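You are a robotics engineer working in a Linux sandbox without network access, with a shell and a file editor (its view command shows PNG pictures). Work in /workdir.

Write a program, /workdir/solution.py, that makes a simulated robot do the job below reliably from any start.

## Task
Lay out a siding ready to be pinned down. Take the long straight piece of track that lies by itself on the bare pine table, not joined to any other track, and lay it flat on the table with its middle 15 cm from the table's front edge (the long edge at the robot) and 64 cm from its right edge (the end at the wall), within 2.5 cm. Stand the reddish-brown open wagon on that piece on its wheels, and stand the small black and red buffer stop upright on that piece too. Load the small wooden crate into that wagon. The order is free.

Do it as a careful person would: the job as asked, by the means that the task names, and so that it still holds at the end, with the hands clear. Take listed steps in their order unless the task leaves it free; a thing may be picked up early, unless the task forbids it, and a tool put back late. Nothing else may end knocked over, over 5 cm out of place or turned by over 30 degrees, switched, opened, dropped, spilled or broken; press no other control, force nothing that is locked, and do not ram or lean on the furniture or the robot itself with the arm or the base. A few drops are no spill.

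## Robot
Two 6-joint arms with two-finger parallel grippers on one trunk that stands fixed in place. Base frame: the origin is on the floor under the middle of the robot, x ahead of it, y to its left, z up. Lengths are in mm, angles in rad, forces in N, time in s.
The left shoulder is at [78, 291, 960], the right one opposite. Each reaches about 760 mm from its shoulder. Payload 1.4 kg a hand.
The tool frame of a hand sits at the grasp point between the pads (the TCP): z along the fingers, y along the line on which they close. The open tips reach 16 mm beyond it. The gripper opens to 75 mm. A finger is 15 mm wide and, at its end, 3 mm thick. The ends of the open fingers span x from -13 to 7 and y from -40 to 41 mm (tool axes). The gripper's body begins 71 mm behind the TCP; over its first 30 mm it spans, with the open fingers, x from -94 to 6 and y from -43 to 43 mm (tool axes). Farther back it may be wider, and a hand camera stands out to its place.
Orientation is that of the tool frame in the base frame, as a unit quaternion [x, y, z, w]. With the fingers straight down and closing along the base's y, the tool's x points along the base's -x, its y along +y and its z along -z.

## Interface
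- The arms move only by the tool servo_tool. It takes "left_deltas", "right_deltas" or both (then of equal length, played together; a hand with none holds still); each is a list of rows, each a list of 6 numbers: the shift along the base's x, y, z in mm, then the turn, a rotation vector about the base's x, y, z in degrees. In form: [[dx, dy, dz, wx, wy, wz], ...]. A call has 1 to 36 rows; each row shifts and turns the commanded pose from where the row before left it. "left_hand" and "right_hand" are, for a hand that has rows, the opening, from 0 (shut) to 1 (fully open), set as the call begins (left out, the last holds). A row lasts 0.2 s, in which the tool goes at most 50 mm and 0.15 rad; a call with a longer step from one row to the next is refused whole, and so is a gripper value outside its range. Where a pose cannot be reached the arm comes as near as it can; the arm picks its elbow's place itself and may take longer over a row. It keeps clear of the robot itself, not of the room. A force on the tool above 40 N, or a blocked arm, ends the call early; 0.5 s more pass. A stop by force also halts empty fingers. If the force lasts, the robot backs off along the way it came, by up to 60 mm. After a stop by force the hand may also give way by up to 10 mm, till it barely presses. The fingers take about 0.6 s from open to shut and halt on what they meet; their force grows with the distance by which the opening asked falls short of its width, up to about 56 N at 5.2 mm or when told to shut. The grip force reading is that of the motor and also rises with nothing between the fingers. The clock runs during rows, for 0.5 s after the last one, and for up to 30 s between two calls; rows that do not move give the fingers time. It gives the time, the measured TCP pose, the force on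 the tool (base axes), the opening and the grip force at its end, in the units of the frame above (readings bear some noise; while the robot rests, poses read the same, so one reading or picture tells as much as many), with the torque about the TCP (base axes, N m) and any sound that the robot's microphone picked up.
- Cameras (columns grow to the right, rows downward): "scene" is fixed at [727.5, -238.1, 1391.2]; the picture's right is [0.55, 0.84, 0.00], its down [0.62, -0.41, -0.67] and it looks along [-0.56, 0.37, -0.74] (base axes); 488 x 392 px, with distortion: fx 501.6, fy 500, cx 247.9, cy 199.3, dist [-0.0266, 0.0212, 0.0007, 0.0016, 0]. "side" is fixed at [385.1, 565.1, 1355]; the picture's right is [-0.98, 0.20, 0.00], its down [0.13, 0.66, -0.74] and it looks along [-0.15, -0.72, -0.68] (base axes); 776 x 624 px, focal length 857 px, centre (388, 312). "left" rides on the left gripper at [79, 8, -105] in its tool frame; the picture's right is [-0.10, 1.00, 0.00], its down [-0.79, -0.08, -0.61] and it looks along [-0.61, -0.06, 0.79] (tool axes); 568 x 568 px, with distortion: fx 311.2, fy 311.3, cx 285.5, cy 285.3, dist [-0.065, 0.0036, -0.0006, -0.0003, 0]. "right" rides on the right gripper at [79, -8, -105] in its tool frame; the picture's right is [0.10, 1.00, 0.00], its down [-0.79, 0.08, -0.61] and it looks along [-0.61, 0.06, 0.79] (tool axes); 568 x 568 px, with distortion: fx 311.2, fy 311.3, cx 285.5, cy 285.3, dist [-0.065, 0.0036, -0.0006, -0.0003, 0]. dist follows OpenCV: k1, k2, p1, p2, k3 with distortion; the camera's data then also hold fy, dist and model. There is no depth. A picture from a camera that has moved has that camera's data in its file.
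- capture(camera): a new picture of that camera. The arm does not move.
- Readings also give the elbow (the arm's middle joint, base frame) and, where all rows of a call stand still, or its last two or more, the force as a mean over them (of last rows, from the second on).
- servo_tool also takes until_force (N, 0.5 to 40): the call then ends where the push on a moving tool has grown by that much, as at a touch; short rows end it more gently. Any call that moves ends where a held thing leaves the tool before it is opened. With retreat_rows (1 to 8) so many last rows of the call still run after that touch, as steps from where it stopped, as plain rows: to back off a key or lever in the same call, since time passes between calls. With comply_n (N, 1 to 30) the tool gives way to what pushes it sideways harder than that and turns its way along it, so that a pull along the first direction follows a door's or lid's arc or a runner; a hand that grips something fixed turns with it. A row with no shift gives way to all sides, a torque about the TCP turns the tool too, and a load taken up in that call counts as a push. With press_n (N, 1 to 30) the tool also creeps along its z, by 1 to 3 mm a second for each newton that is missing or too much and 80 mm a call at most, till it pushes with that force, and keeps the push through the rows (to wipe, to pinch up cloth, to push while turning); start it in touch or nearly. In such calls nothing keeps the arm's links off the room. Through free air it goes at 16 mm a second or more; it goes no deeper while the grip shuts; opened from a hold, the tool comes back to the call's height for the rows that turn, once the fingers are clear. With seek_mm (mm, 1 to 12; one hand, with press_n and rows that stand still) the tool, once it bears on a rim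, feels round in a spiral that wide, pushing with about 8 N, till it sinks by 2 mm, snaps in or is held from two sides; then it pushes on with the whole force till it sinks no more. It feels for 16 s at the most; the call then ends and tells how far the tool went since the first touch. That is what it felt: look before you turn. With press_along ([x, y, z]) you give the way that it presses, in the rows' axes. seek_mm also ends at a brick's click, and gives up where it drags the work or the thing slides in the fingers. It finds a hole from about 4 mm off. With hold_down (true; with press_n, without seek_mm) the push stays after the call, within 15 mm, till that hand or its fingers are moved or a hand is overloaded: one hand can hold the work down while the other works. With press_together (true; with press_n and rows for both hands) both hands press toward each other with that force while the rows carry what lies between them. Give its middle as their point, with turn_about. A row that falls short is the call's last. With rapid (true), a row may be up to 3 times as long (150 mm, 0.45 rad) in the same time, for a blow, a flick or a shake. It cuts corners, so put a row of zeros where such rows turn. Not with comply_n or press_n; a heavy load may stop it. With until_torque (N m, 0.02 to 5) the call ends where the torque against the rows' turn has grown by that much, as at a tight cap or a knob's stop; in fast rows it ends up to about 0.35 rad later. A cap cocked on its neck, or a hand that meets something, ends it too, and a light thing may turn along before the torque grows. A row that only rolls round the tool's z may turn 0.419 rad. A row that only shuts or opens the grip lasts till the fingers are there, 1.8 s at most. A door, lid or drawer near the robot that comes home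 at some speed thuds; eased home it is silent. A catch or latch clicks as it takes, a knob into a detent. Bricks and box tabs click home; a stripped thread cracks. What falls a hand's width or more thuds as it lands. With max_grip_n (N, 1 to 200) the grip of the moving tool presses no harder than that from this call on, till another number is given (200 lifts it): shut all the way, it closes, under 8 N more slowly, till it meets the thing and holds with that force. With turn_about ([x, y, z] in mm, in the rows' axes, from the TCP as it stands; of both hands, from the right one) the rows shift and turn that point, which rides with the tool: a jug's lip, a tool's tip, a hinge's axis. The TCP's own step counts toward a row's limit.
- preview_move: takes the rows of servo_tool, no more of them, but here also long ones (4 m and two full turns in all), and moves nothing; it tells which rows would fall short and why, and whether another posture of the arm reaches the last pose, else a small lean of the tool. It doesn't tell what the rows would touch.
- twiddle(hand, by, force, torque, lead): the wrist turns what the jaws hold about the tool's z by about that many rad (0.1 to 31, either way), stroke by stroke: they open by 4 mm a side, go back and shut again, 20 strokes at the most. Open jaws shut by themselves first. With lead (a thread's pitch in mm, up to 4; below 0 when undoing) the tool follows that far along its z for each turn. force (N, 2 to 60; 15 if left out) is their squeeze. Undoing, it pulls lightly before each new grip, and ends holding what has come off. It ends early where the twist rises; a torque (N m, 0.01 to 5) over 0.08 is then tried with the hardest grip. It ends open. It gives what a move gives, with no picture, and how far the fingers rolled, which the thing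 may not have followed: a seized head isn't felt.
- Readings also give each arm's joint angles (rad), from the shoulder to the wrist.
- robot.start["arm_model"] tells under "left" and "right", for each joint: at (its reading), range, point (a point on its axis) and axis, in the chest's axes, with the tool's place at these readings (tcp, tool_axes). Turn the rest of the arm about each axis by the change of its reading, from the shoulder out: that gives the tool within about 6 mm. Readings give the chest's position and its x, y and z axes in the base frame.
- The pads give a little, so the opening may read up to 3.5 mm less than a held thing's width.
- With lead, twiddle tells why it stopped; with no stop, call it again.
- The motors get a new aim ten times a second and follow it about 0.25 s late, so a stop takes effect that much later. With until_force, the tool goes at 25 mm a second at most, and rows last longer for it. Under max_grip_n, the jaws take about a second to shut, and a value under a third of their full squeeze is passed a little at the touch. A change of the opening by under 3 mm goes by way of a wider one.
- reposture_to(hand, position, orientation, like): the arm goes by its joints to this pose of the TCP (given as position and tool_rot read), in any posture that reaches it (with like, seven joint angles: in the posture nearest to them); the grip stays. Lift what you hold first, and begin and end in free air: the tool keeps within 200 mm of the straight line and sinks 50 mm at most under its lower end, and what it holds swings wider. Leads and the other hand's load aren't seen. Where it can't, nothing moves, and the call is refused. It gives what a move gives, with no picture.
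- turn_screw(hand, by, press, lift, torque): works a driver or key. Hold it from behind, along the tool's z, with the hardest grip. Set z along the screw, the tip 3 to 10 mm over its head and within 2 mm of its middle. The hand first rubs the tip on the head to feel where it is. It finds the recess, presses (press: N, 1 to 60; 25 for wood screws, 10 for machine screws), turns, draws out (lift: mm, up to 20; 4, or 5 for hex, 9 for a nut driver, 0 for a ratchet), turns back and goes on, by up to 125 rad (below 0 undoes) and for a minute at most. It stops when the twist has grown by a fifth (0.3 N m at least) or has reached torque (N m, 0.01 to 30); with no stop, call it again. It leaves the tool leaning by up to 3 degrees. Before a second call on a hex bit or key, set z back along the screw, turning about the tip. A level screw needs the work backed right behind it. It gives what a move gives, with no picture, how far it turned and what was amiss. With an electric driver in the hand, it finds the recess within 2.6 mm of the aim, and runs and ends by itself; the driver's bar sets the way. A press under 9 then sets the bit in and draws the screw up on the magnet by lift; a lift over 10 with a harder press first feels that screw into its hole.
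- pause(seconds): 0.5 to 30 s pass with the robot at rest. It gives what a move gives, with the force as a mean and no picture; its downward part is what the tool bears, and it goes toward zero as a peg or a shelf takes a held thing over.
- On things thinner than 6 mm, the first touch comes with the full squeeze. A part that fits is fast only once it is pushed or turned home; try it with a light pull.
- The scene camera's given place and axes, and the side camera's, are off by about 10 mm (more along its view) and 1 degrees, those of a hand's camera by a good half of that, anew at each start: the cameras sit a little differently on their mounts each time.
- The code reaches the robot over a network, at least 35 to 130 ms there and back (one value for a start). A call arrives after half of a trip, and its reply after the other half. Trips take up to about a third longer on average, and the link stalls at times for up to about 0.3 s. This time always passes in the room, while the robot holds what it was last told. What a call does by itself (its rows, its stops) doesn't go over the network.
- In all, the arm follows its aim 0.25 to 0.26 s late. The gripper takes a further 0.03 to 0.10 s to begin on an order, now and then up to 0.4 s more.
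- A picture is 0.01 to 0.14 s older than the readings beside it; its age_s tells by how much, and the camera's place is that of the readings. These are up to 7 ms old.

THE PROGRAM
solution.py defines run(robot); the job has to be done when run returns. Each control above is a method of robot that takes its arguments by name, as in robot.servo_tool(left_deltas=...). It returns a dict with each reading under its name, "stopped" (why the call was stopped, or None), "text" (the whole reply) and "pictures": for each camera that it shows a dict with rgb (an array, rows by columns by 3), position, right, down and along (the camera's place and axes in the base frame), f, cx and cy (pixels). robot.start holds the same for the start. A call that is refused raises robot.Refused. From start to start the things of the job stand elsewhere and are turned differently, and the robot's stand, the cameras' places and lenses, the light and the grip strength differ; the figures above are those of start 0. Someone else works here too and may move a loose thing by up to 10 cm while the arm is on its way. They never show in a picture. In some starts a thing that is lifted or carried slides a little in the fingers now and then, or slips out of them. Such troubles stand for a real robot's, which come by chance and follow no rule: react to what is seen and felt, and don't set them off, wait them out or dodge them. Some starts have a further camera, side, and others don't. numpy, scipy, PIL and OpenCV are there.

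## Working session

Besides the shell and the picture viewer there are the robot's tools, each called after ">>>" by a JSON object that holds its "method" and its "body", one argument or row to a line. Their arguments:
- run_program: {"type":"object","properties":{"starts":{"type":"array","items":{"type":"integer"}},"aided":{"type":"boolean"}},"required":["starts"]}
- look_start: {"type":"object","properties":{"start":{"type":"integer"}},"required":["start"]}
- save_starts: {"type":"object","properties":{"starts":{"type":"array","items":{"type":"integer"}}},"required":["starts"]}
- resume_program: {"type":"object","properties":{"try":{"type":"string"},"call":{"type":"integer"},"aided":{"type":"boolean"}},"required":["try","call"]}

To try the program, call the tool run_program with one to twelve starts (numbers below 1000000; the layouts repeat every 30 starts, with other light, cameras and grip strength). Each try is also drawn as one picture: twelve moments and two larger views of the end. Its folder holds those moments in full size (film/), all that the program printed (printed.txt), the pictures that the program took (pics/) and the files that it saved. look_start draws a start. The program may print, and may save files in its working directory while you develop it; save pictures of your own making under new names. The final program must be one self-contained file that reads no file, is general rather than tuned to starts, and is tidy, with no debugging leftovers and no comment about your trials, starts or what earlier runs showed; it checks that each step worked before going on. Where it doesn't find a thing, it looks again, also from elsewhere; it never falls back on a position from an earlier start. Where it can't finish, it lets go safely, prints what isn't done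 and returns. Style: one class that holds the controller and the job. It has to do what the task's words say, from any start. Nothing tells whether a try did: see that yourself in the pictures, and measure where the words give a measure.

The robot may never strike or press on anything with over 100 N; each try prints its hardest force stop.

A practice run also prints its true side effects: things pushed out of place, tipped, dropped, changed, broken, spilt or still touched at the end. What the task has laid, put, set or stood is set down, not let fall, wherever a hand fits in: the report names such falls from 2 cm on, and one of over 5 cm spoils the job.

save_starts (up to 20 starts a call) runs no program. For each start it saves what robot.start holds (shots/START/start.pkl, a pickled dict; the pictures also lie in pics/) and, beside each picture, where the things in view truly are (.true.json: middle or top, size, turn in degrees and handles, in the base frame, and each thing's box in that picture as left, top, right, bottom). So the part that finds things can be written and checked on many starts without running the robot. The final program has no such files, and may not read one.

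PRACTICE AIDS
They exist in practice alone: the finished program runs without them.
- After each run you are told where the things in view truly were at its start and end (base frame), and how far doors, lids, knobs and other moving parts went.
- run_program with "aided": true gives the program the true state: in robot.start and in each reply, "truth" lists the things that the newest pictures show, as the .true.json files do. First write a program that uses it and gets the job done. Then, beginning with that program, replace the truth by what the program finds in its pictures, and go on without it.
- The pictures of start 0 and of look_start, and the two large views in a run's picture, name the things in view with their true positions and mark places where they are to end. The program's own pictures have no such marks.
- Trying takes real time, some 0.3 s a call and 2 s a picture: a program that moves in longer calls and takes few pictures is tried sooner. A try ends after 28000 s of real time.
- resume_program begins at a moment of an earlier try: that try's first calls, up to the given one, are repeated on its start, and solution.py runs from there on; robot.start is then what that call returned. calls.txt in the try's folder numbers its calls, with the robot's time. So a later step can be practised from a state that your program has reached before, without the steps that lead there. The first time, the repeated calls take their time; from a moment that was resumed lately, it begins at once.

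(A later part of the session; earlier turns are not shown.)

View /workdir/m_scene.png

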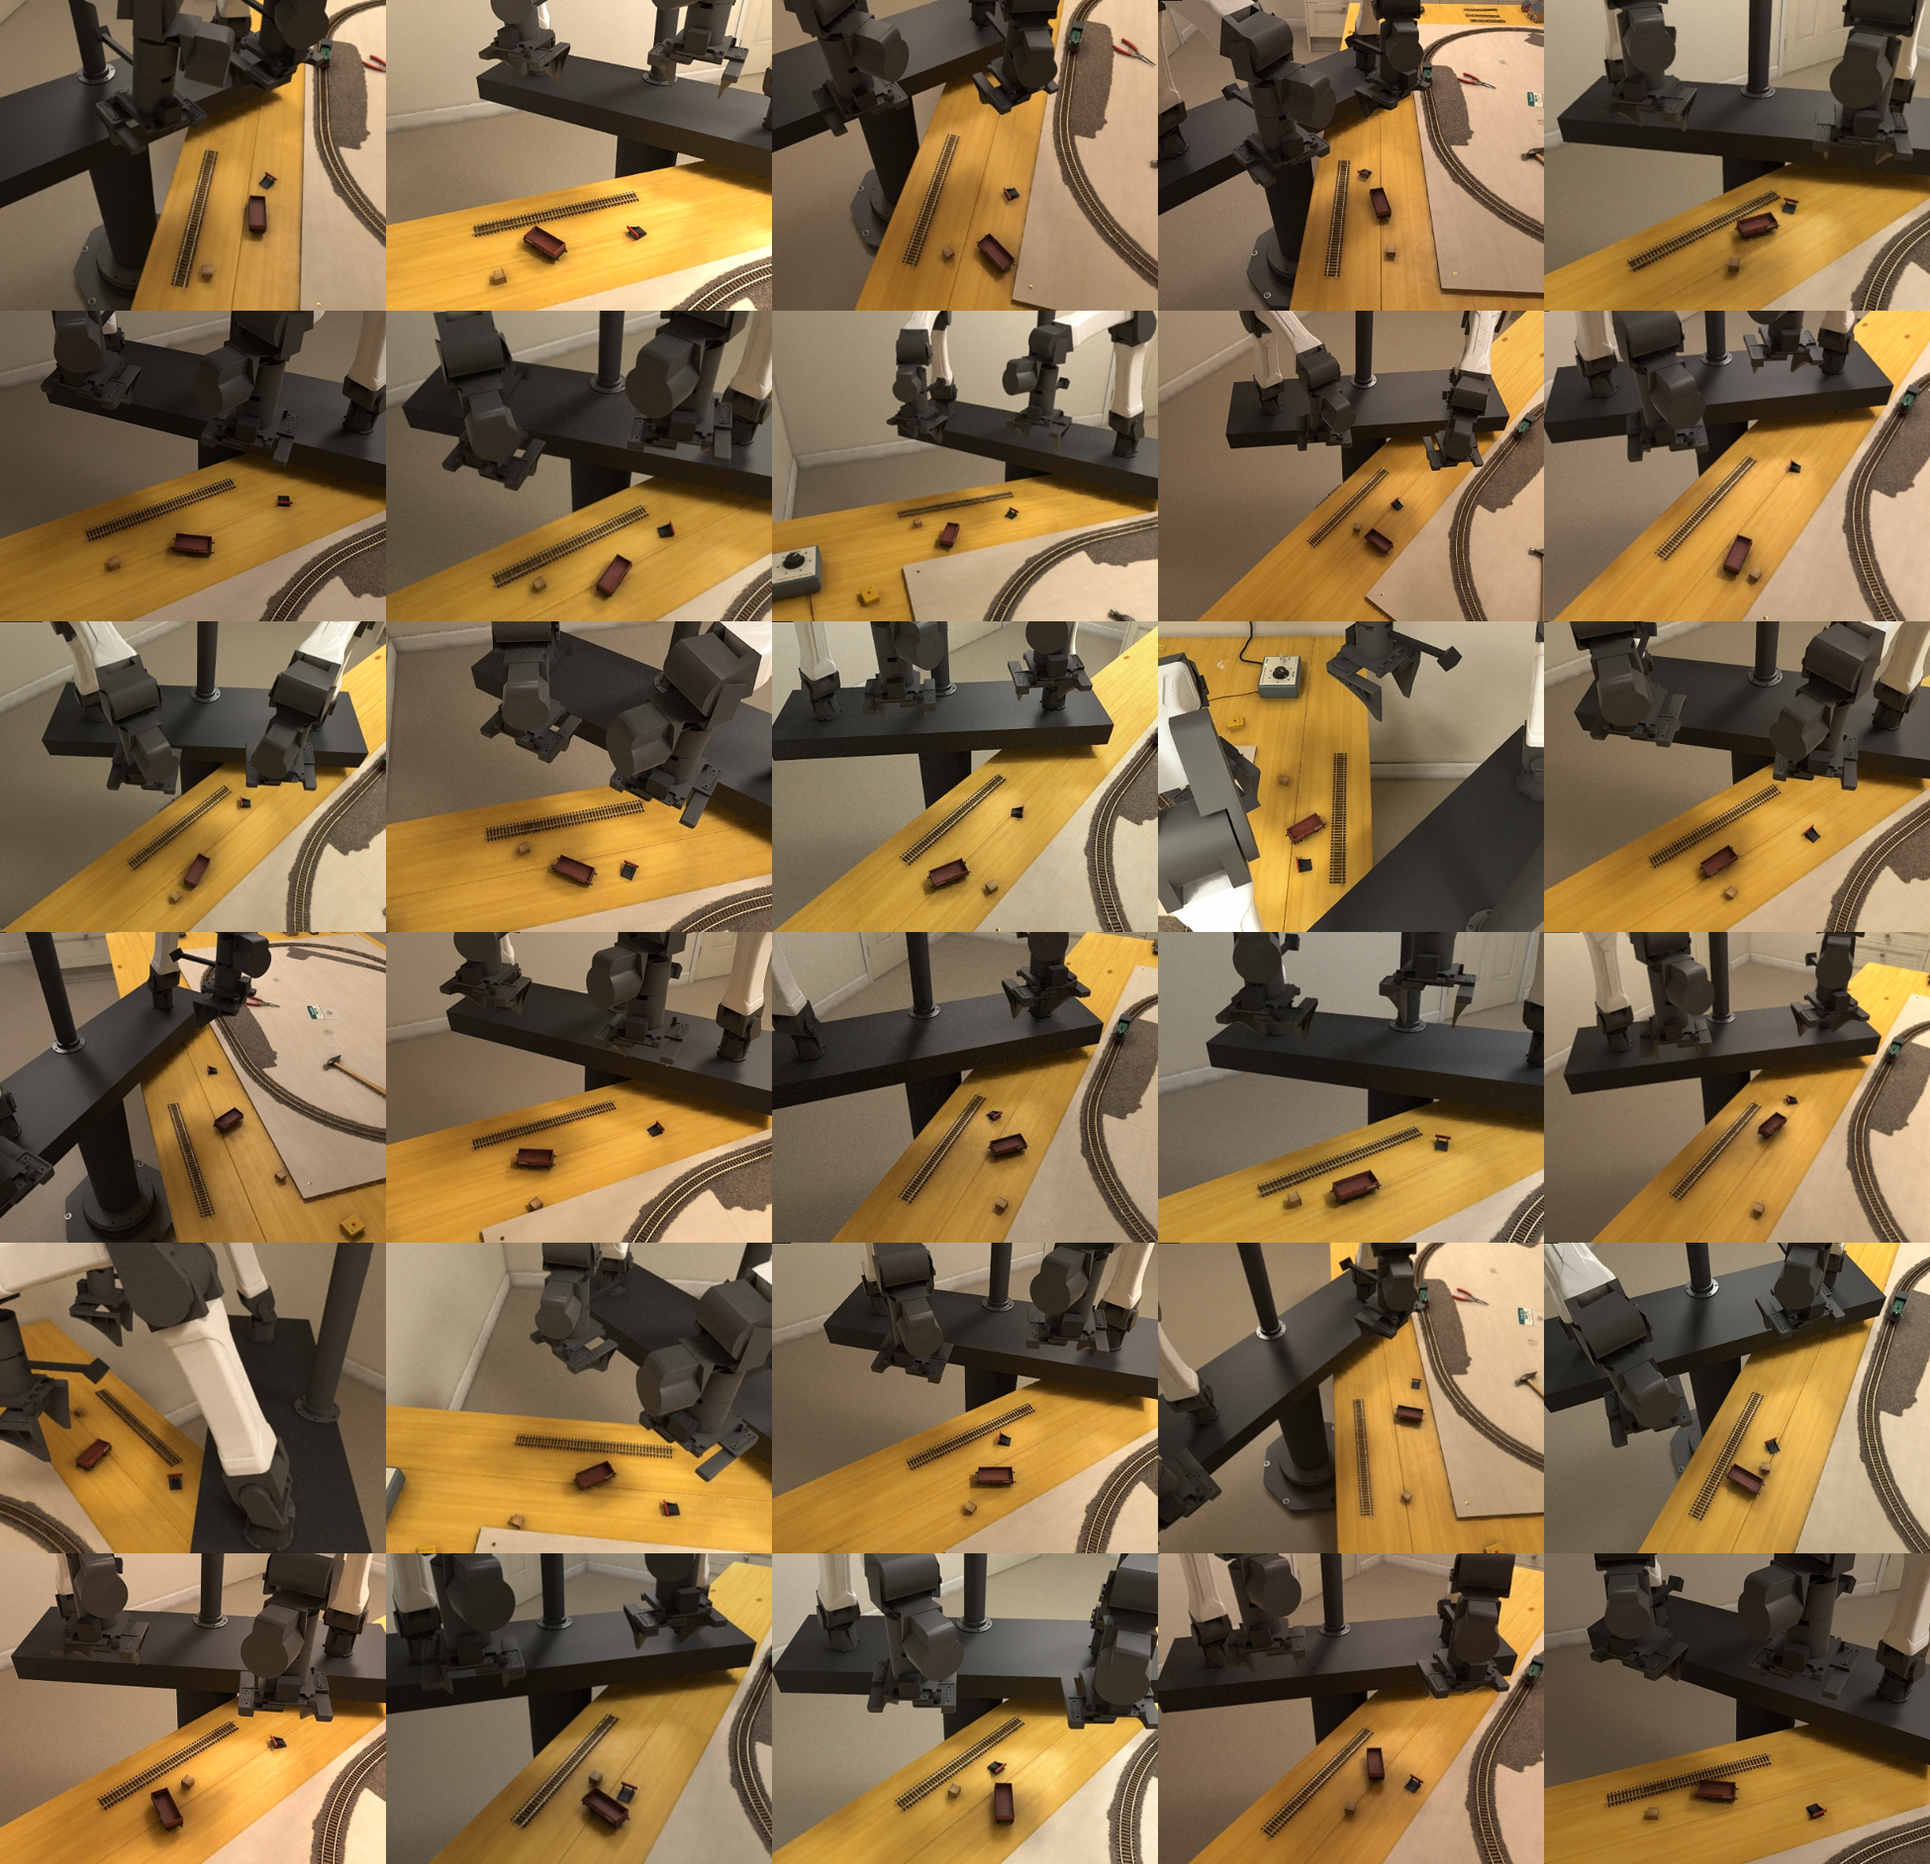

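```bash
cd /workdir; python3 - <<'E'
from PIL import Image
import json
W=Image.new('RGB',(1500,1200))
i=0
for s in [0,1,2,3,4,5,6,7,8,9,10,11,12,13,14]:
    im=Image.open(f'shots/{s}/pics/000_side.png')
    T=json.load(open(f'shots/{s}/pics/000_side.true.json'))['things']
    for n in ('open wagon','buffer stop'):
        for t in T:
            if t['name']==n and 'box' in t and i<20:
                b=t['box'];cx=(b[0]+b[2])//2;cy=(b[1]+b[3])//2;r=max(b[2]-b[0],b[3]-b[1])//2+8
                W.paste(im.crop((cx-r,cy-r,cx+r,cy+r)).resize((300,300),Image.LANCZOS),((i%5)*300,(i//5)*300)); i+=1
W.save('m.png')
W=Image.new('RGB',(1704,1136))
for i,(s,c) in enumerate([(3,'right'),(3,'left'),(24,'right'),(27,'left'),(20,'right'),(15,'right')]):
    W.paste(Image.open(f'shots/{s}/pics/000_{c}.png'),((i%3)*568,(i//3)*568))
W.save('m2.png')
E
```

```text
(no output)
```

View /workdir/m.png

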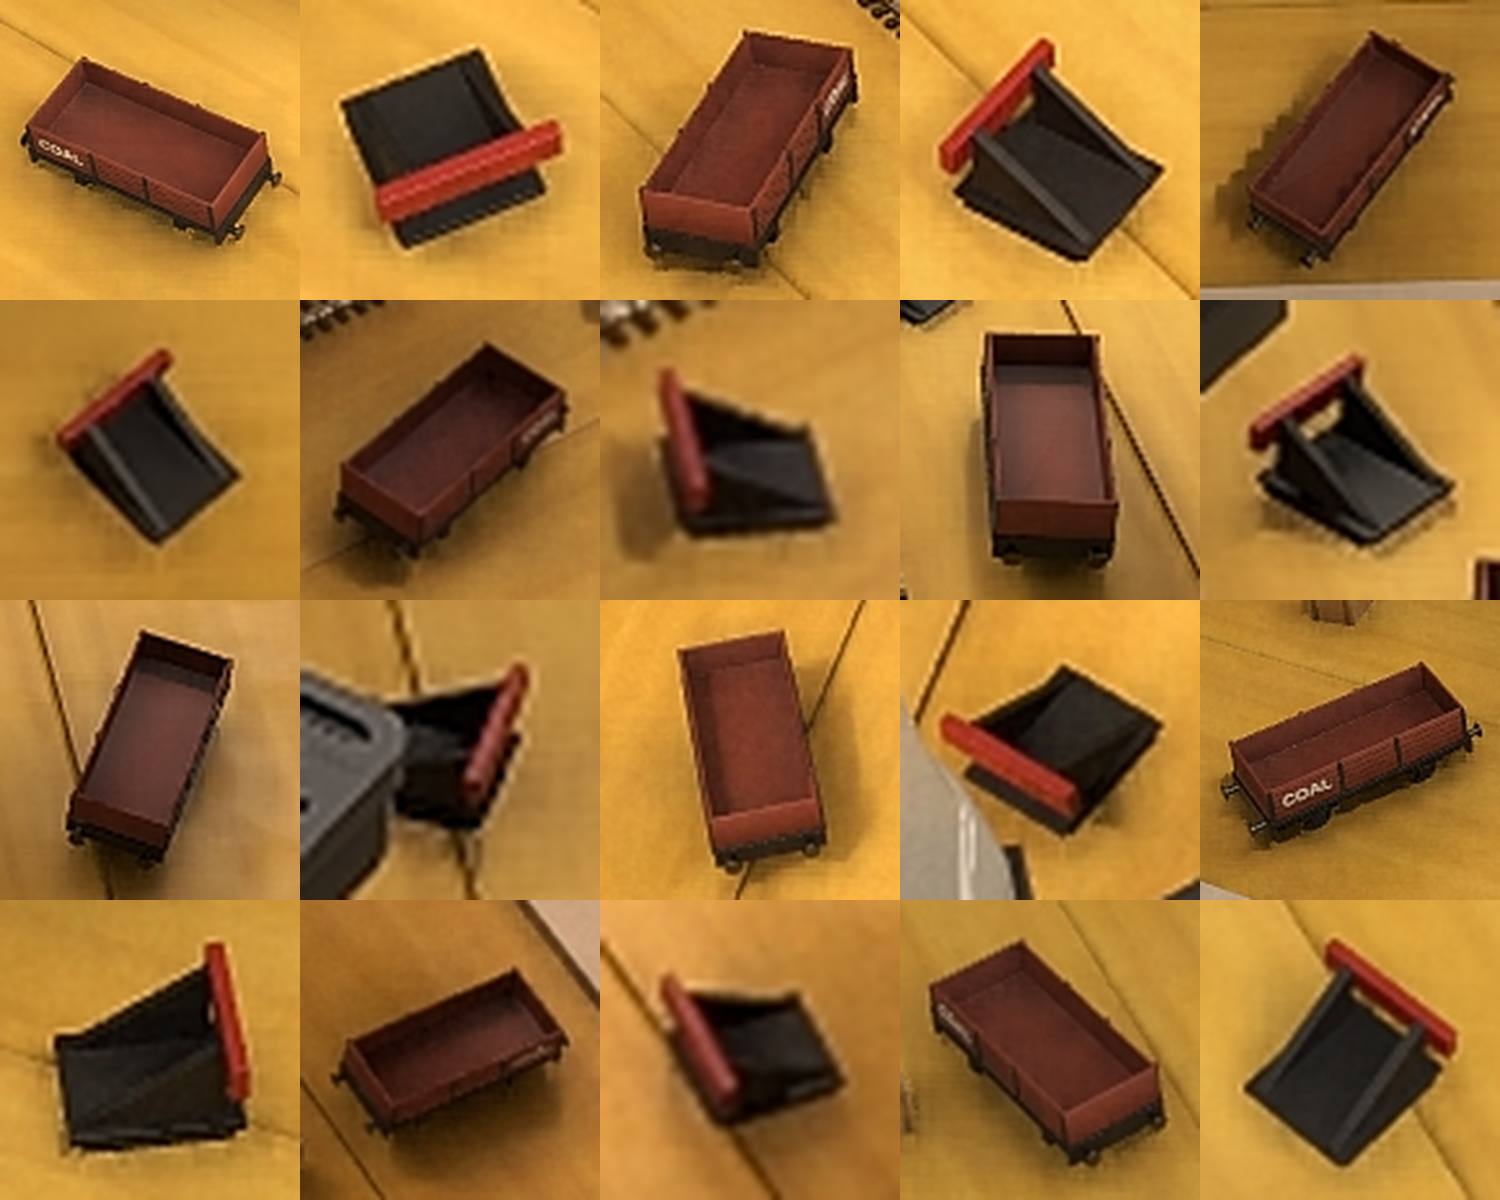

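View /workdir/m2.png

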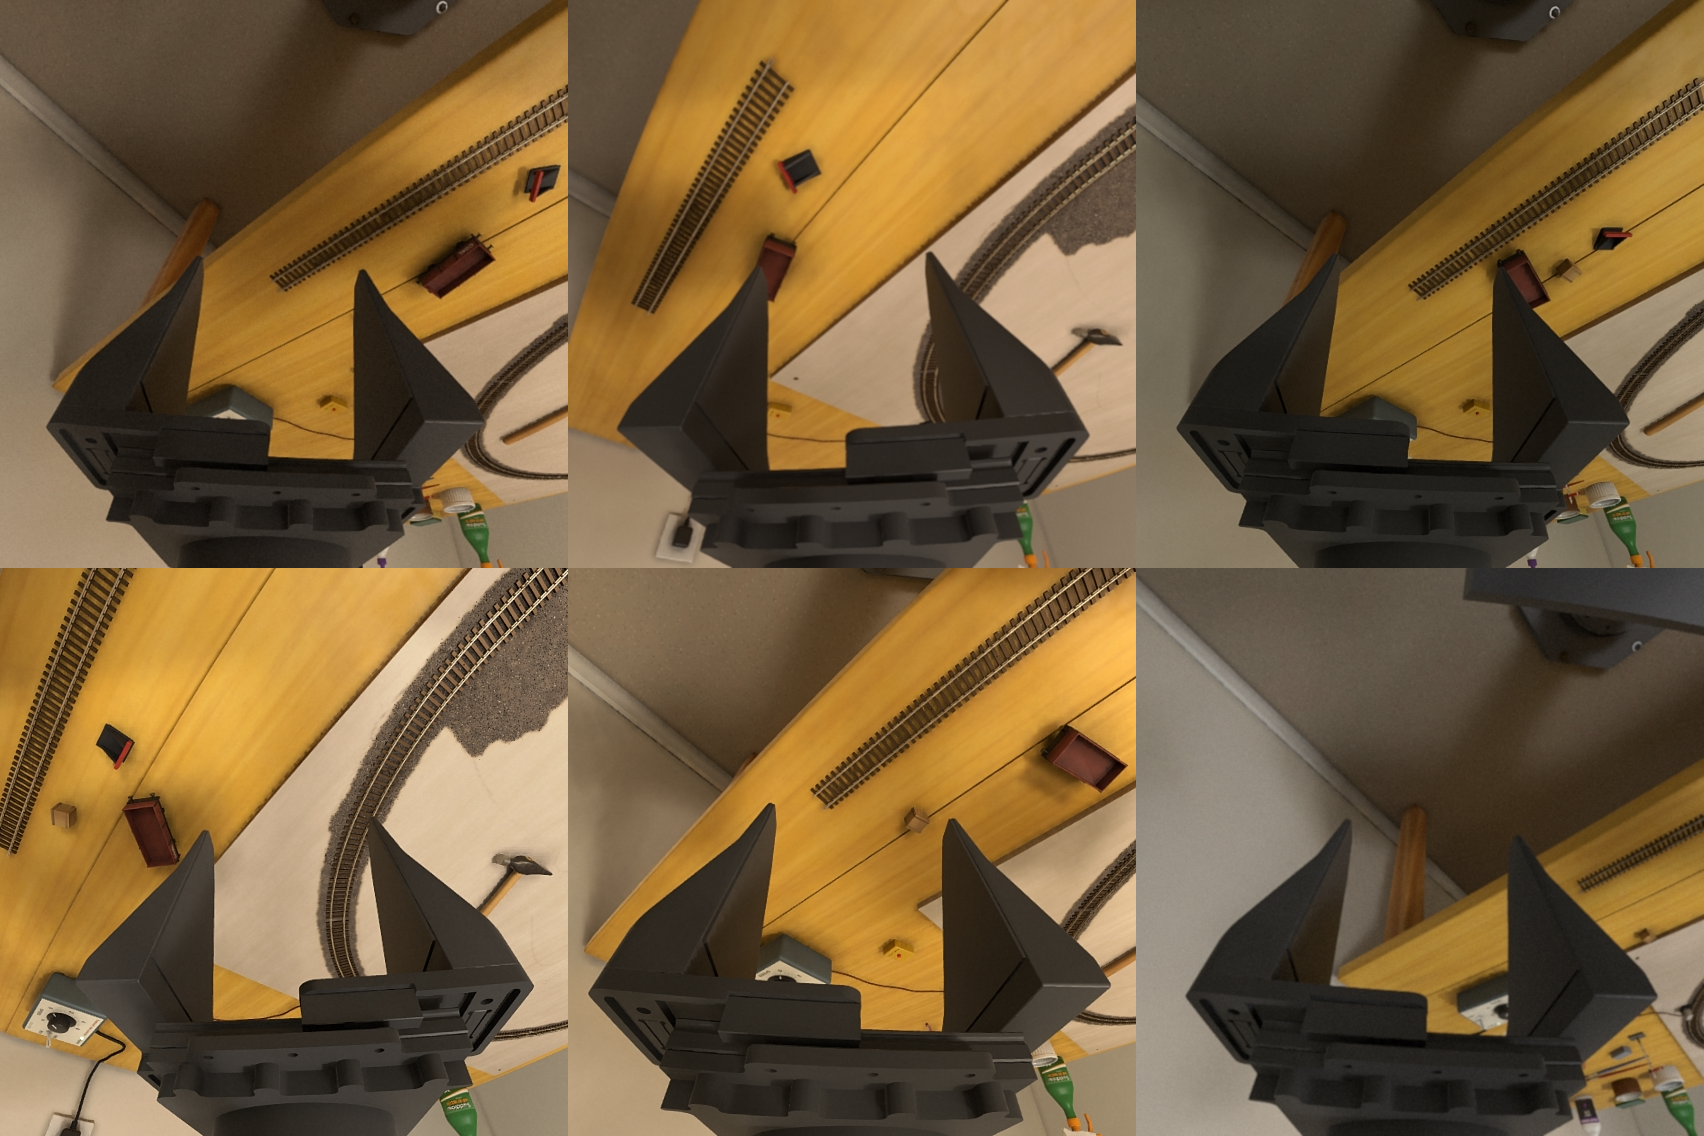

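```bash
mkdir -p /workdir/dev && cd /workdir/dev && cat > base.py <<'E'
import numpy as np, cv2, pickle, time
from scipy.spatial.transform import Rotation as Rot

def down_rot(yaw, pitch=0.0, roll=0.0):
    """yaw: heading (deg) in which the hand camera looks; pitch>0 swings fingers toward that heading."""
    R0 = np.array([[-1., 0, 0], [0, 1, 0], [0, 0, -1]])
    return Rot.from_euler('z', yaw, degrees=True).as_matrix() @ Rot.from_euler('y', -pitch, degrees=True).as_matrix() @ Rot.from_euler('x', roll, degrees=True).as_matrix() @ R0

class Exp:
    def __init__(s, robot):
        s.r = robot; s.last = robot.start; s.log = []; s.cmd = {}
        for h in ('left', 'right'):
            s.cmd[h] = s.pose(h)
        s.log.append(('start', None, robot.start))
    def pose(s, h):
        return np.array(s.last[h + '_position'], float), Rot.from_quat(s.last[h + '_tool_rot']).as_matrix()
    def servo(s, h, rows, **kw):
        s.last = s.r.servo_tool(**{h + '_deltas': [list(map(float, r)) for r in rows]}, **kw)
        p, R = s.cmd[h]
        for r in rows:
            p = p + np.array(r[:3]); R = Rot.from_rotvec(r[3:], degrees=True).as_matrix() @ R
        s.cmd[h] = (p, R)
        s.log.append(('servo', (h, s.cmd[h], kw), s.last))
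        pm, Rm = s.pose(h)
        print(h, 't', s.last['clock'], 'cmd', p.round(1), 'err', (pm - p).round(1), Rot.from_matrix(Rm @ R.T).as_rotvec(degrees=True).round(1), 'F', s.last[h + '_wrist_force'], 'gap', s.last[h + '_finger_gap'], s.last[h + '_gripper_force'], s.last['stopped'], list(s.last.get('pictures', {})))
        return s.last
    def move(s, h, p, R=None, step=30, turn=6, still=1, **kw):
        p0, R0 = s.cmd[h]
        R = R0 if R is None else R
        d = np.array(p) - p0; w = Rot.from_matrix(R @ R0.T).as_rotvec(degrees=True)
        n = int(max(1, np.ceil(np.linalg.norm(d) / step), np.ceil(np.linalg.norm(w) / turn)))
        rows = [np.r_[d, w] / n] * n + [np.zeros(6)] * still
        for i in range(0, len(rows), 36):
            s.servo(h, rows[i:i + 36], **kw)
        return s.last
    def cap(s, c, tag=''):
        r = s.r.capture(camera=c)
        s.log.append(('cap', (c, tag), r))
        return r
    def save(s):
        pickle.dump(s.log, open('log.pkl', 'wb'))
E
cat > e1.py <<'E'
def run(robot):
    e = Exp(robot)
    try:
        print([m for m in dir(robot) if not m.startswith('_')])
        r = e.servo('right', [[0]*6]*2)
        print(r['text']); print(r.keys())
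        e.servo('right', [[0]*6]*2)
        e.move('right', [380, -300, 1000], down_rot(-20))
        r = e.cap('right'); print(r['text']); print(r.keys())
        e.move('right', [480, -350, 1000], down_rot(-30)); e.cap('right')
        e.move('right', [300, -400, 1000], down_rot(0))
        e.move('left', [330, 120, 950], down_rot(-45)); e.cap('left')
        e.move('left', [339, 28, 850], down_rot(-45)); e.cap('left')
        e.move('left', [339, 28, 800], down_rot(-45)); e.cap('left')
        for d in [1,1,1,1,1,1,1,1,-1,-1,-1,-1,-1,-1,-1,-1,-1,-1]:
            e.servo('left', [[d*.707, d*.707, 0, 0, 0, 0], [0]*6])
        e.move('left', [420, 113, 850], down_rot(-38))
        e.move('left', [420, 113, 810], down_rot(-38)); e.cap('left')
        e.move('left', [420, 113, 810], down_rot(52)); e.cap('left')
        e.move('left', [363, 188, 810], down_rot(13)); e.move('left', [363, 188, 795]); e.cap('left')
        e.move('left', [363, 188, 795], down_rot(-77)); e.cap('left')
        e.move('left', [363, 188, 850], down_rot(-31, 10))
        e.move('left', [463, -34, 850], down_rot(-31, 20))
        e.move('left', [463, -34, 800], down_rot(-31, 20)); e.cap('left')
        e.move('left', [400, 100, 900], down_rot(-31, 0))
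        for g in (0.6, 0.3, 0.0):
            e.servo('left', [[0]*6]*3, left_hand=g); e.cap('left')
        e.cap('scene'); e.cap('side')
    finally:
        e.save()
E
cat base.py e1.py > ../solution.py
```

```text
(no output)
```

>>> {"method": "run_program", "body": {
  "starts": [0],
  "aided": true
}}

```text
start 0: the program ran to its end; ended at 62 s after 54 calls; force stops 0; side effects: none; picture: runs/003_start0/film.png
truly, at the start (base frame, mm): long straight track middle [339.0, 28.0, 752.0], turned -45.0 degrees; open wagon middle [420.0, 113.0, 766.0], turned 142.0 degrees; buffer stop middle [363.0, 188.0, 759.0], turned -77.0 degrees; model crate middle [463.0, -34.0, 758.0], turned 149.0 degrees; brown wagon bed top [420.0, 113.0, 767.0], turned 142.0 degrees; curved track middle [450.0, 341.0, 762.0], turned -22.0 degrees; long straight track middle [185.0, 539.0, 762.0], turned -45.0 degrees
truly, at the end (base frame, mm): long straight track middle [339.0, 28.0, 752.0], turned -45.0 degrees; open wagon middle [420.0, 113.0, 766.0], turned 142.0 degrees; buffer stop middle [363.0, 188.0, 759.0], turned -77.0 degrees; model crate middle [463.0, -34.0, 758.0], turned 149.0 degrees; brown wagon bed top [420.0, 113.0, 767.0], turned 142.0 degrees; curved track middle [450.0, 341.0, 762.0], turned -22.0 degrees
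truly, parts that move: speed knob turns from 0 (shut) to 270 (open) degrees: 0 at the start, 0 to 0 on the way, 0 at the end; direction switch turns from -22 (shut) to 22 (open) degrees: -22 at the start, -22 to -22 on the way, -22 at the end
 0.3] F [-1.1, 1.1, 1.8] gap 74.9 0.1 None []
left t 25.1 cmd [343.2  32.2 800. ] err [ 1.  -1.5  4.8] [-0.2 -0.2  0.3] F [-1.9, 1.8, 1.0] gap 74.9 0.0 None []
left t 26.1 cmd [342.5  31.5 800. ] err [ 1.6 -1.3  4.5] [-0.2 -0.2  0.2] F [0.7, -0.5, 1.1] gap 74.9 0.0 None []
left t 27.2 cmd [341.8  30.8 800. ] err [ 1.9 -1.   4.4] [-0.2 -0.2  0.1] F [-0.3, -0.3, 1.2] gap 74.9 0.1 None []
left t 28.2 cmd [341.1  30.1 800. ] err [ 2.1 -0.9  4.5] [-0.2 -0.2  0.1] F [0.0, 0.4, 0.8] gap 74.9 0.1 None []
left t 29.3 cmd [340.4  29.4 800. ] err [ 2.5 -0.5  4.4] [-0.2 -0.2  0.1] F [0.2, -0.3, 1.5] gap 74.9 0.1 None []
left t 30.4 cmd [339.7  28.7 800. ] err [ 2.7 -0.   4.4] [-0.2 -0.2  0.1] F [-0.4, 0.8, 1.7] gap 74.9 0.0 None []
left t 31.4 cmd [339.  28. 800.] err [3.  0.2 4.2] [-0.2 -0.2  0.1] F [-0.7, 0.5, 1.5] gap 74.9 0.0 None []
left t 32.5 cmd [338.3  27.3 800. ] err [3.2 0.3 4.5] [-0.2 -0.2  0.1] F [0.6, 1.1, 0.9] gap 74.9 0.1 None []
left t 33.6 cmd [337.6  26.6 800. ] err [ 2.8 -0.3  4.4] [-0.2 -0.2  0.1] F [-0.3, 1.5, 1.4] gap 74.9 0.0 None []
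left t 35.4 cmd [420. 113. 850.] err [ 0.6 -0.   0.7] [-0.1 -0.3  0.2] F [-4.0, 1.4, -0.3] gap 74.9 0.1 None []
left t 36.6 cmd [420. 113. 810.] err [ 2.7 -1.3  6.2] [-0.2 -0.6  0.1] F [-0.7, -0.5, 1.6] gap 74.9 0.1 None []
left t 40.6 cmd [420. 113. 810.] err [-1.6 -0.4 -4.8] [ 0.2  0.7 -0.3] F [2.9, -2.4, -1.7] gap 74.9 0.0 None []
left t 43.1 cmd [363. 188. 810.] err [-1.8  0.1 -2.5] [ 0.4  0.8 -0. ] F [0.3, -0.7, -1.1] gap 74.9 0.0 None []
left t 44.1 cmd [363. 188. 795.] err [ 4.2 -1.4  5.4] [-0.1 -0.7 -0. ] F [-0.6, -0.7, 1.0] gap 74.9 0.1 None []
left t 48.3 cmd [363. 188. 795.] err [-0.1  1.7 -2.2] [0.3 0.5 0.6] F [0.2, 0.4, 0.2] gap 74.9 0.1 None []
left t 50.9 cmd [363. 188. 850.] err [ 0.6 -1.4 -1.9] [ 0.1  0.5 -0.6] F [3.1, -2.3, -0.5] gap 74.9 0.1 None []
left t 53.6 cmd [463. -34. 850.] err [ 1.7 -0.5  5.1] [-0.9 -0.3 -0. ] F [-5.5, 5.8, -0.7] gap 74.9 0.1 None []
left t 54.8 cmd [463. -34. 800.] err [ 2.6 -1.4  7.4] [-0.7 -0.2  0. ] F [0.9, -2.2, 0.9] gap 74.9 0.1 None []
left t 57.0 cmd [400. 100. 900.] err [ 1.5 -0.8 -3.6] [0.1 0.1 0.1] F [4.6, -2.7, 0.5] gap 74.9 0.0 None []
left t 58.5 cmd [400. 100. 900.] err [-0.8  0.2 -2.8] [0.6 0.5 0.1] F [-1.2, -0.4, -2.5] gap 45.1 0.1 None []
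left t 60.2 cmd [400. 100. 900.] err [ 0.  -0.1 -2.9] [0.5 0.3 0.1] F [1.4, -1.6, -0.3] gap 23.0 0.2 None []
left t 61.9 cmd [400. 100. 900.] err [-0.3 -0.2 -2.9] [0.1 0.4 0.3] F [1.0, -2.2, -0.8] gap 0.0 42.9 None []
```

```bash
cd /workdir; ls runs/003_start0 runs/003_start0/pics; head -c 7000 runs/003_start0/printed.txt; head -20 runs/003_start0/calls.txt
cat > dev/mont.py <<'E'
import sys
from PIL import Image, ImageDraw
def mont(files,out,cols=3,sz=None,crop=None):
    ims=[Image.open(f).convert('RGB') for f in files]
    if crop: ims=[i.crop(crop) for i in ims]
    sz=sz or ims[0].size
    rows=(len(ims)+cols-1)//cols
    W=Image.new('RGB',(sz[0]*cols,sz[1]*rows))
    for k,(i,f) in enumerate(zip(ims,files)):
        i=i.resize(sz,Image.LANCZOS); ImageDraw.Draw(i).text((3,3),f.split('/')[-1],fill=(0,255,255))
        W.paste(i,((k%cols)*sz[0],(k//cols)*sz[1]))
    W.save(out)
if __name__=='__main__':
    mont(sys.argv[3:],'/workdir/m.png',int(sys.argv[1]),(int(sys.argv[2]),)*2)
E
python3 dev/mont.py 4 480 $(ls runs/003_start0/pics/*.png | grep -v 000_ | head -12)
```

```text
runs/003_start0:
calls.txt
film
film.png
log.pkl
pics
printed.txt
solution.py

runs/003_start0/pics:
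000_left.json
000_left.png
000_right.json
000_right.png
000_scene.json
000_scene.png
000_side.json
000_side.png
004_right.json
004_right.png
007_right.json
007_right.png
011_left.json
011_left.png
013_left.json
013_left.png
015_left.json
015_left.png
040_left.json
040_left.png
043_left.json
043_left.png
046_left.json
046_left.png
049_left.json
049_left.png
054_left.json
054_left.png
057_left.json
057_left.png
060_left.json
060_left.png
062_left.json
062_left.png
063_scene.json
063_scene.png
064_side.json
064_side.png
['Refused', 'start']
right t 1.0 cmd [271.2 -37.8 973.1] err [ 0.1 -0.2  0. ] [0. 0. 0.] F [-0.4, 0.2, -0.4] gap 74.9 0.0 None []
clock: 1.0
left_position: [290.4, 166.5, 992.8]
left_tool_rot: [0.001, 1.0, 0.001, 0.004]
left_wrist_force: [0.0, -0.1, 0.6]
left_mean force: [0.13, 0.07, 0.13]
left_moment: [-0.01, 0.03, 0.0]
left_finger_gap: 74.9
left_gripper_force: 0.1
left_joint angles: [0.456, 0.12, 0.0, 1.646, 1.368, 1.576, 0.454]
left_elbow: [106.1, 276.8, 1222.0]
right_position: [271.3, -38.0, 973.1]
right_tool_rot: [0.003, 1.0, 0.002, 0.003]
right_wrist_force: [-0.4, 0.2, -0.4]
right_mean force: [-0.01, 0.14, 0.11]
right_moment: [0.03, -0.02, -0.01]
right_finger_gap: 74.9
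right_gripper_force: 0.0
right_joint angles: [0.798, 0.354, 0.0, 1.435, 1.346, 1.573, 0.805]
right_elbow: [138.1, -220.2, 1207.9]
right joints allow a turn about the tool's z of: [1.222, -2.967]
chest position: [0.0, 0.1, 960.3]
chest axes: [[1.0, 0.0, 0.0], [0.0, 1.0, 0.0], [0.0, 0.0, 1.0]]
dict_keys(['stopped', 'text', 'clock', 'left_position', 'left_tool_rot', 'left_wrist_force', 'left_mean force', 'left_moment', 'left_finger_gap', 'left_gripper_force', 'left_joint angles', 'left_elbow', 'right_position', 'right_tool_rot', 'right_wrist_force', 'right_mean force', 'right_moment', 'right_finger_gap', 'right_gripper_force', 'right_joint angles', 'right_elbow', "right joints allow a turn about the tool's z of", 'chest position', 'chest axes', 'truth', 'pictures'])
right t 2.1 cmd [271.2 -37.8 973.1] err [ 0.1 -0.2  0. ] [0. 0. 0.] F [-0.4, -0.4, -0.4] gap 74.9 0.1 None []
right t 4.9 cmd [ 380. -300. 1000.] err [2.1 0.3 0.8] [-0.5 -1.1 -0. ] F [-3.8, 0.7, -3.0] gap 74.9 0.1 None []
taken
dict_keys(['stopped', 'text', 'taken', 'truth', 'pictures'])
right t 6.1 cmd [ 480. -350. 1000.] err [-36.2  27.7  -1.9] [-1.2 -6.6  6.2] F [-7.5, 0.9, -5.2] gap 74.9 0.0 None []
right t 8.6 cmd [ 300. -400. 1000.] err [-59.7  29.4  -1.5] [0.  0.5 5.8] F [2.9, -0.7, 2.5] gap 74.9 0.1 None []
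left t 11.0 cmd [330. 120. 950.] err [-1.6  1.8  1.5] [0.3 0.2 0.8] F [-2.9, 3.3, -1.4] gap 74.9 0.0 None []
left t 13.0 cmd [339.  28. 850.] err [-0.6  2.8  2.3] [0.2 0.2 0.2] F [-5.9, 6.2, 0.1] gap 74.9 0.1 None []
left t 14.4 cmd [339.  28. 800.] err [ 2.9 -1.1  5.8] [-0.3 -0.4  0.2] F [0.3, -0.1, 0.7] gap 74.9 0.0 None []
left t 15.6 cmd [339.7  28.7 800. ] err [ 2.1 -1.8  5.7] [-0.3 -0.4  0.2] F [-0.3, 0.2, 1.5] gap 74.9 0.0 None []
left t 16.6 cmd [340.4  29.4 800. ] err [ 1.9 -1.8  5.5] [-0.3 -0.4  0.3] F [-2.0, 0.2, 1.0] gap 74.9 0.0 None []
left t 17.7 cmd [341.1  30.1 800. ] err [ 1.6 -1.6  5.3] [-0.3 -0.4  0.3] F [-1.6, 1.2, 1.4] gap 74.9 0.2 None []
left t 18.8 cmd [341.8  30.8 800. ] err [ 1.2 -2.   5.2] [-0.3 -0.4  0.3] F [-0.7, 1.3, 0.4] gap 74.9 0.1 None []
left t 19.8 cmd [342.5  31.5 800. ] err [ 0.6 -2.5  5.2] [-0.2 -0.3  0.3] F [-0.8, -0.1, 1.6] gap 74.9 0.0 None []
left t 20.9 cmd [343.2  32.2 800. ] err [ 0.3 -2.4  4.6] [-0.2 -0.2  0.3] F [-2.2, 1.6, 1.3] gap 74.9 0.1 None []
left t 21.9 cmd [343.9  32.9 800. ] err [ 0.5 -2.1  4.9] [-0.2 -0.2  0.3] F [-1.5, 1.4, 1.8] gap 74.9 0.0 None []
left t 23.0 cmd [344.7  33.7 800. ] err [-0.3 -2.8  4.8] [-0.2 -0.2  0.3] F [-1.3, 0.7, 1.5] gap 74.9 0.0 None []
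left t 24.0 cmd [343.9  32.9 800. ] err [ 0.5 -1.9  4.8] [-0.2 -0.2  0.3] F [-1.1, 1.1, 1.8] gap 74.9 0.1 None []
left t 25.1 cmd [343.2  32.2 800. ] err [ 1.  -1.5  4.8] [-0.2 -0.2  0.3] F [-1.9, 1.8, 1.0] gap 74.9 0.0 None []
left t 26.1 cmd [342.5  31.5 800. ] err [ 1.6 -1.3  4.5] [-0.2 -0.2  0.2] F [0.7, -0.5, 1.1] gap 74.9 0.0 None []
left t 27.2 cmd [341.8  30.8 800. ] err [ 1.9 -1.   4.4] [-0.2 -0.2  0.1] F [-0.3, -0.3, 1.2] gap 74.9 0.1 None []
left t 28.2 cmd [341.1  30.1 800. ] err [ 2.1 -0.9  4.5] [-0.2 -0.2  0.1] F [0.0, 0.4, 0.8] gap 74.9 0.1 None []
left t 29.3 cmd [340.4  29.4 800. ] err [ 2.5 -0.5  4.4] [-0.2 -0.2  0.1] F [0.2, -0.3, 1.5] gap 74.9 0.1 None []
left t 30.4 cmd [339.7  28.7 800. ] err [ 2.7 -0.   4.4] [-0.2 -0.2  0.1] F [-0.4, 0.8, 1.7] gap 74.9 0.0 None []
left t 31.4 cmd [339.  28. 800.] err [3.  0.2 4.2] [-0.2 -0.2  0.1] F [-0.7, 0.5, 1.5] gap 74.9 0.0 None []
left t 32.5 cmd [338.3  27.3 800. ] err [3.2 0.3 4.5] [-0.2 -0.2  0.1] F [0.6, 1.1, 0.9] gap 74.9 0.1 None []
left t 33.6 cmd [337.6  26.6 800. ] err [ 2.8 -0.3  4.4] [-0.2 -0.2  0.1] F [-0.3, 1.5, 1.4] gap 74.9 0.0 None []
left t 35.4 cmd [420. 113. 850.] err [ 0.6 -0.   0.7] [-0.1 -0.3  0.2] F [-4.0, 1.4, -0.3] gap 74.9 0.1 None []
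left t 36.6 cmd [420. 113. 810.] err [ 2.7 -1.3  6.2] [-0.2 -0.6  0.1] F [-0.7, -0.5, 1.6] gap 74.9 0.1 None []
left t 40.6 cmd [420. 113. 810.] err [-1.6 -0.4 -4.8] [ 0.2  0.7 -0.3] F [2.9, -2.4, -1.7] gap 74.9 0.0 None []
left t 43.1 cmd [363. 188. 810.] err [-1.8  0.1 -2.5] [ 0.4  0.8 -0. ] F [0.3, -0.7, -1.1] gap 74.9 0.0 None []
left t 44.1 cmd [363. 188. 795.] err [ 4.2 -1.4  5.4] [-0.1 -0.7 -0. ] F [-0.6, -0.7, 1.0] gap 74.9 0.1 None []
left t 48.3 cmd [363. 188. 795.] err [-0.1  1.7 -2.2] [0.3 0.5 0.6] F [0.2, 0.4, 0.2] gap 74.9 0.1 None []
left t 50.9 cmd [363. 188. 850.] err [ 0.6 -1.4 -1.9] [ 0.1  0.5 -0.6] F [3.1, -2.3, -0.5] gap 74.9 0.1 None []
left t 53.6 cmd [463. -34. 850.] err [ 1.7 -0.5  5.1] [-0.9 -0.3 -0. ] F [-5.5, 5.8, -0.7] gap 74.9 0.1 None []
left t 54.8 cmd [463. -34. 800.] err [ 2.6 -1.4  7.4] [-0.7 -0.2  0. ] F [0.9, -2.2, 0.9] gap 74.9 0.1 None []
left t 57.0 cmd [400. 100. 900.] err [ 1.5 -0.8 -3.6] [0.1 0.1 0.1] F [4.6, -2.7, 0.5] gap 74.9 0.0 None []
left t 58.5 cmd [400. 100. 900.] err [-0.8  0.2 -2.8] [0.6 0.5 0.1] F [-1.2, -0.4, -2.5] gap 45.1 0.1 None []
left t 60.2 cmd [400. 100. 900.] err [ 0.  -0.1 -2.9] [0.5 0.3 0.1] F [1.4, -1.6, -0.3] gap 23.0 0.2 None []
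left t 61.9 cmd [400. 100. 900.] err [-0.3 -0.2 -2.9] [0.1 0.4 0.3] F [1.0, -2.2, -0.8] gap 0.0 42.9 None []
1 1.0 s servo_tool
2 2.1 s servo_tool
3 4.9 s servo_tool
4 5.0 s capture
5 6.1 s servo_tool
6 6.3 s capture
7 8.6 s servo_tool
8 11.0 s servo_tool
9 11.1 s capture
10 13.0 s servo_tool
11 13.1 s capture
12 14.4 s servo_tool
13 14.5 s capture
14 15.6 s servo_tool
15 16.6 s servo_tool
16 17.7 s servo_tool
17 18.8 s servo_tool
18 19.8 s servo_tool
19 20.9 s servo_tool
20 21.9 s servo_tool
```

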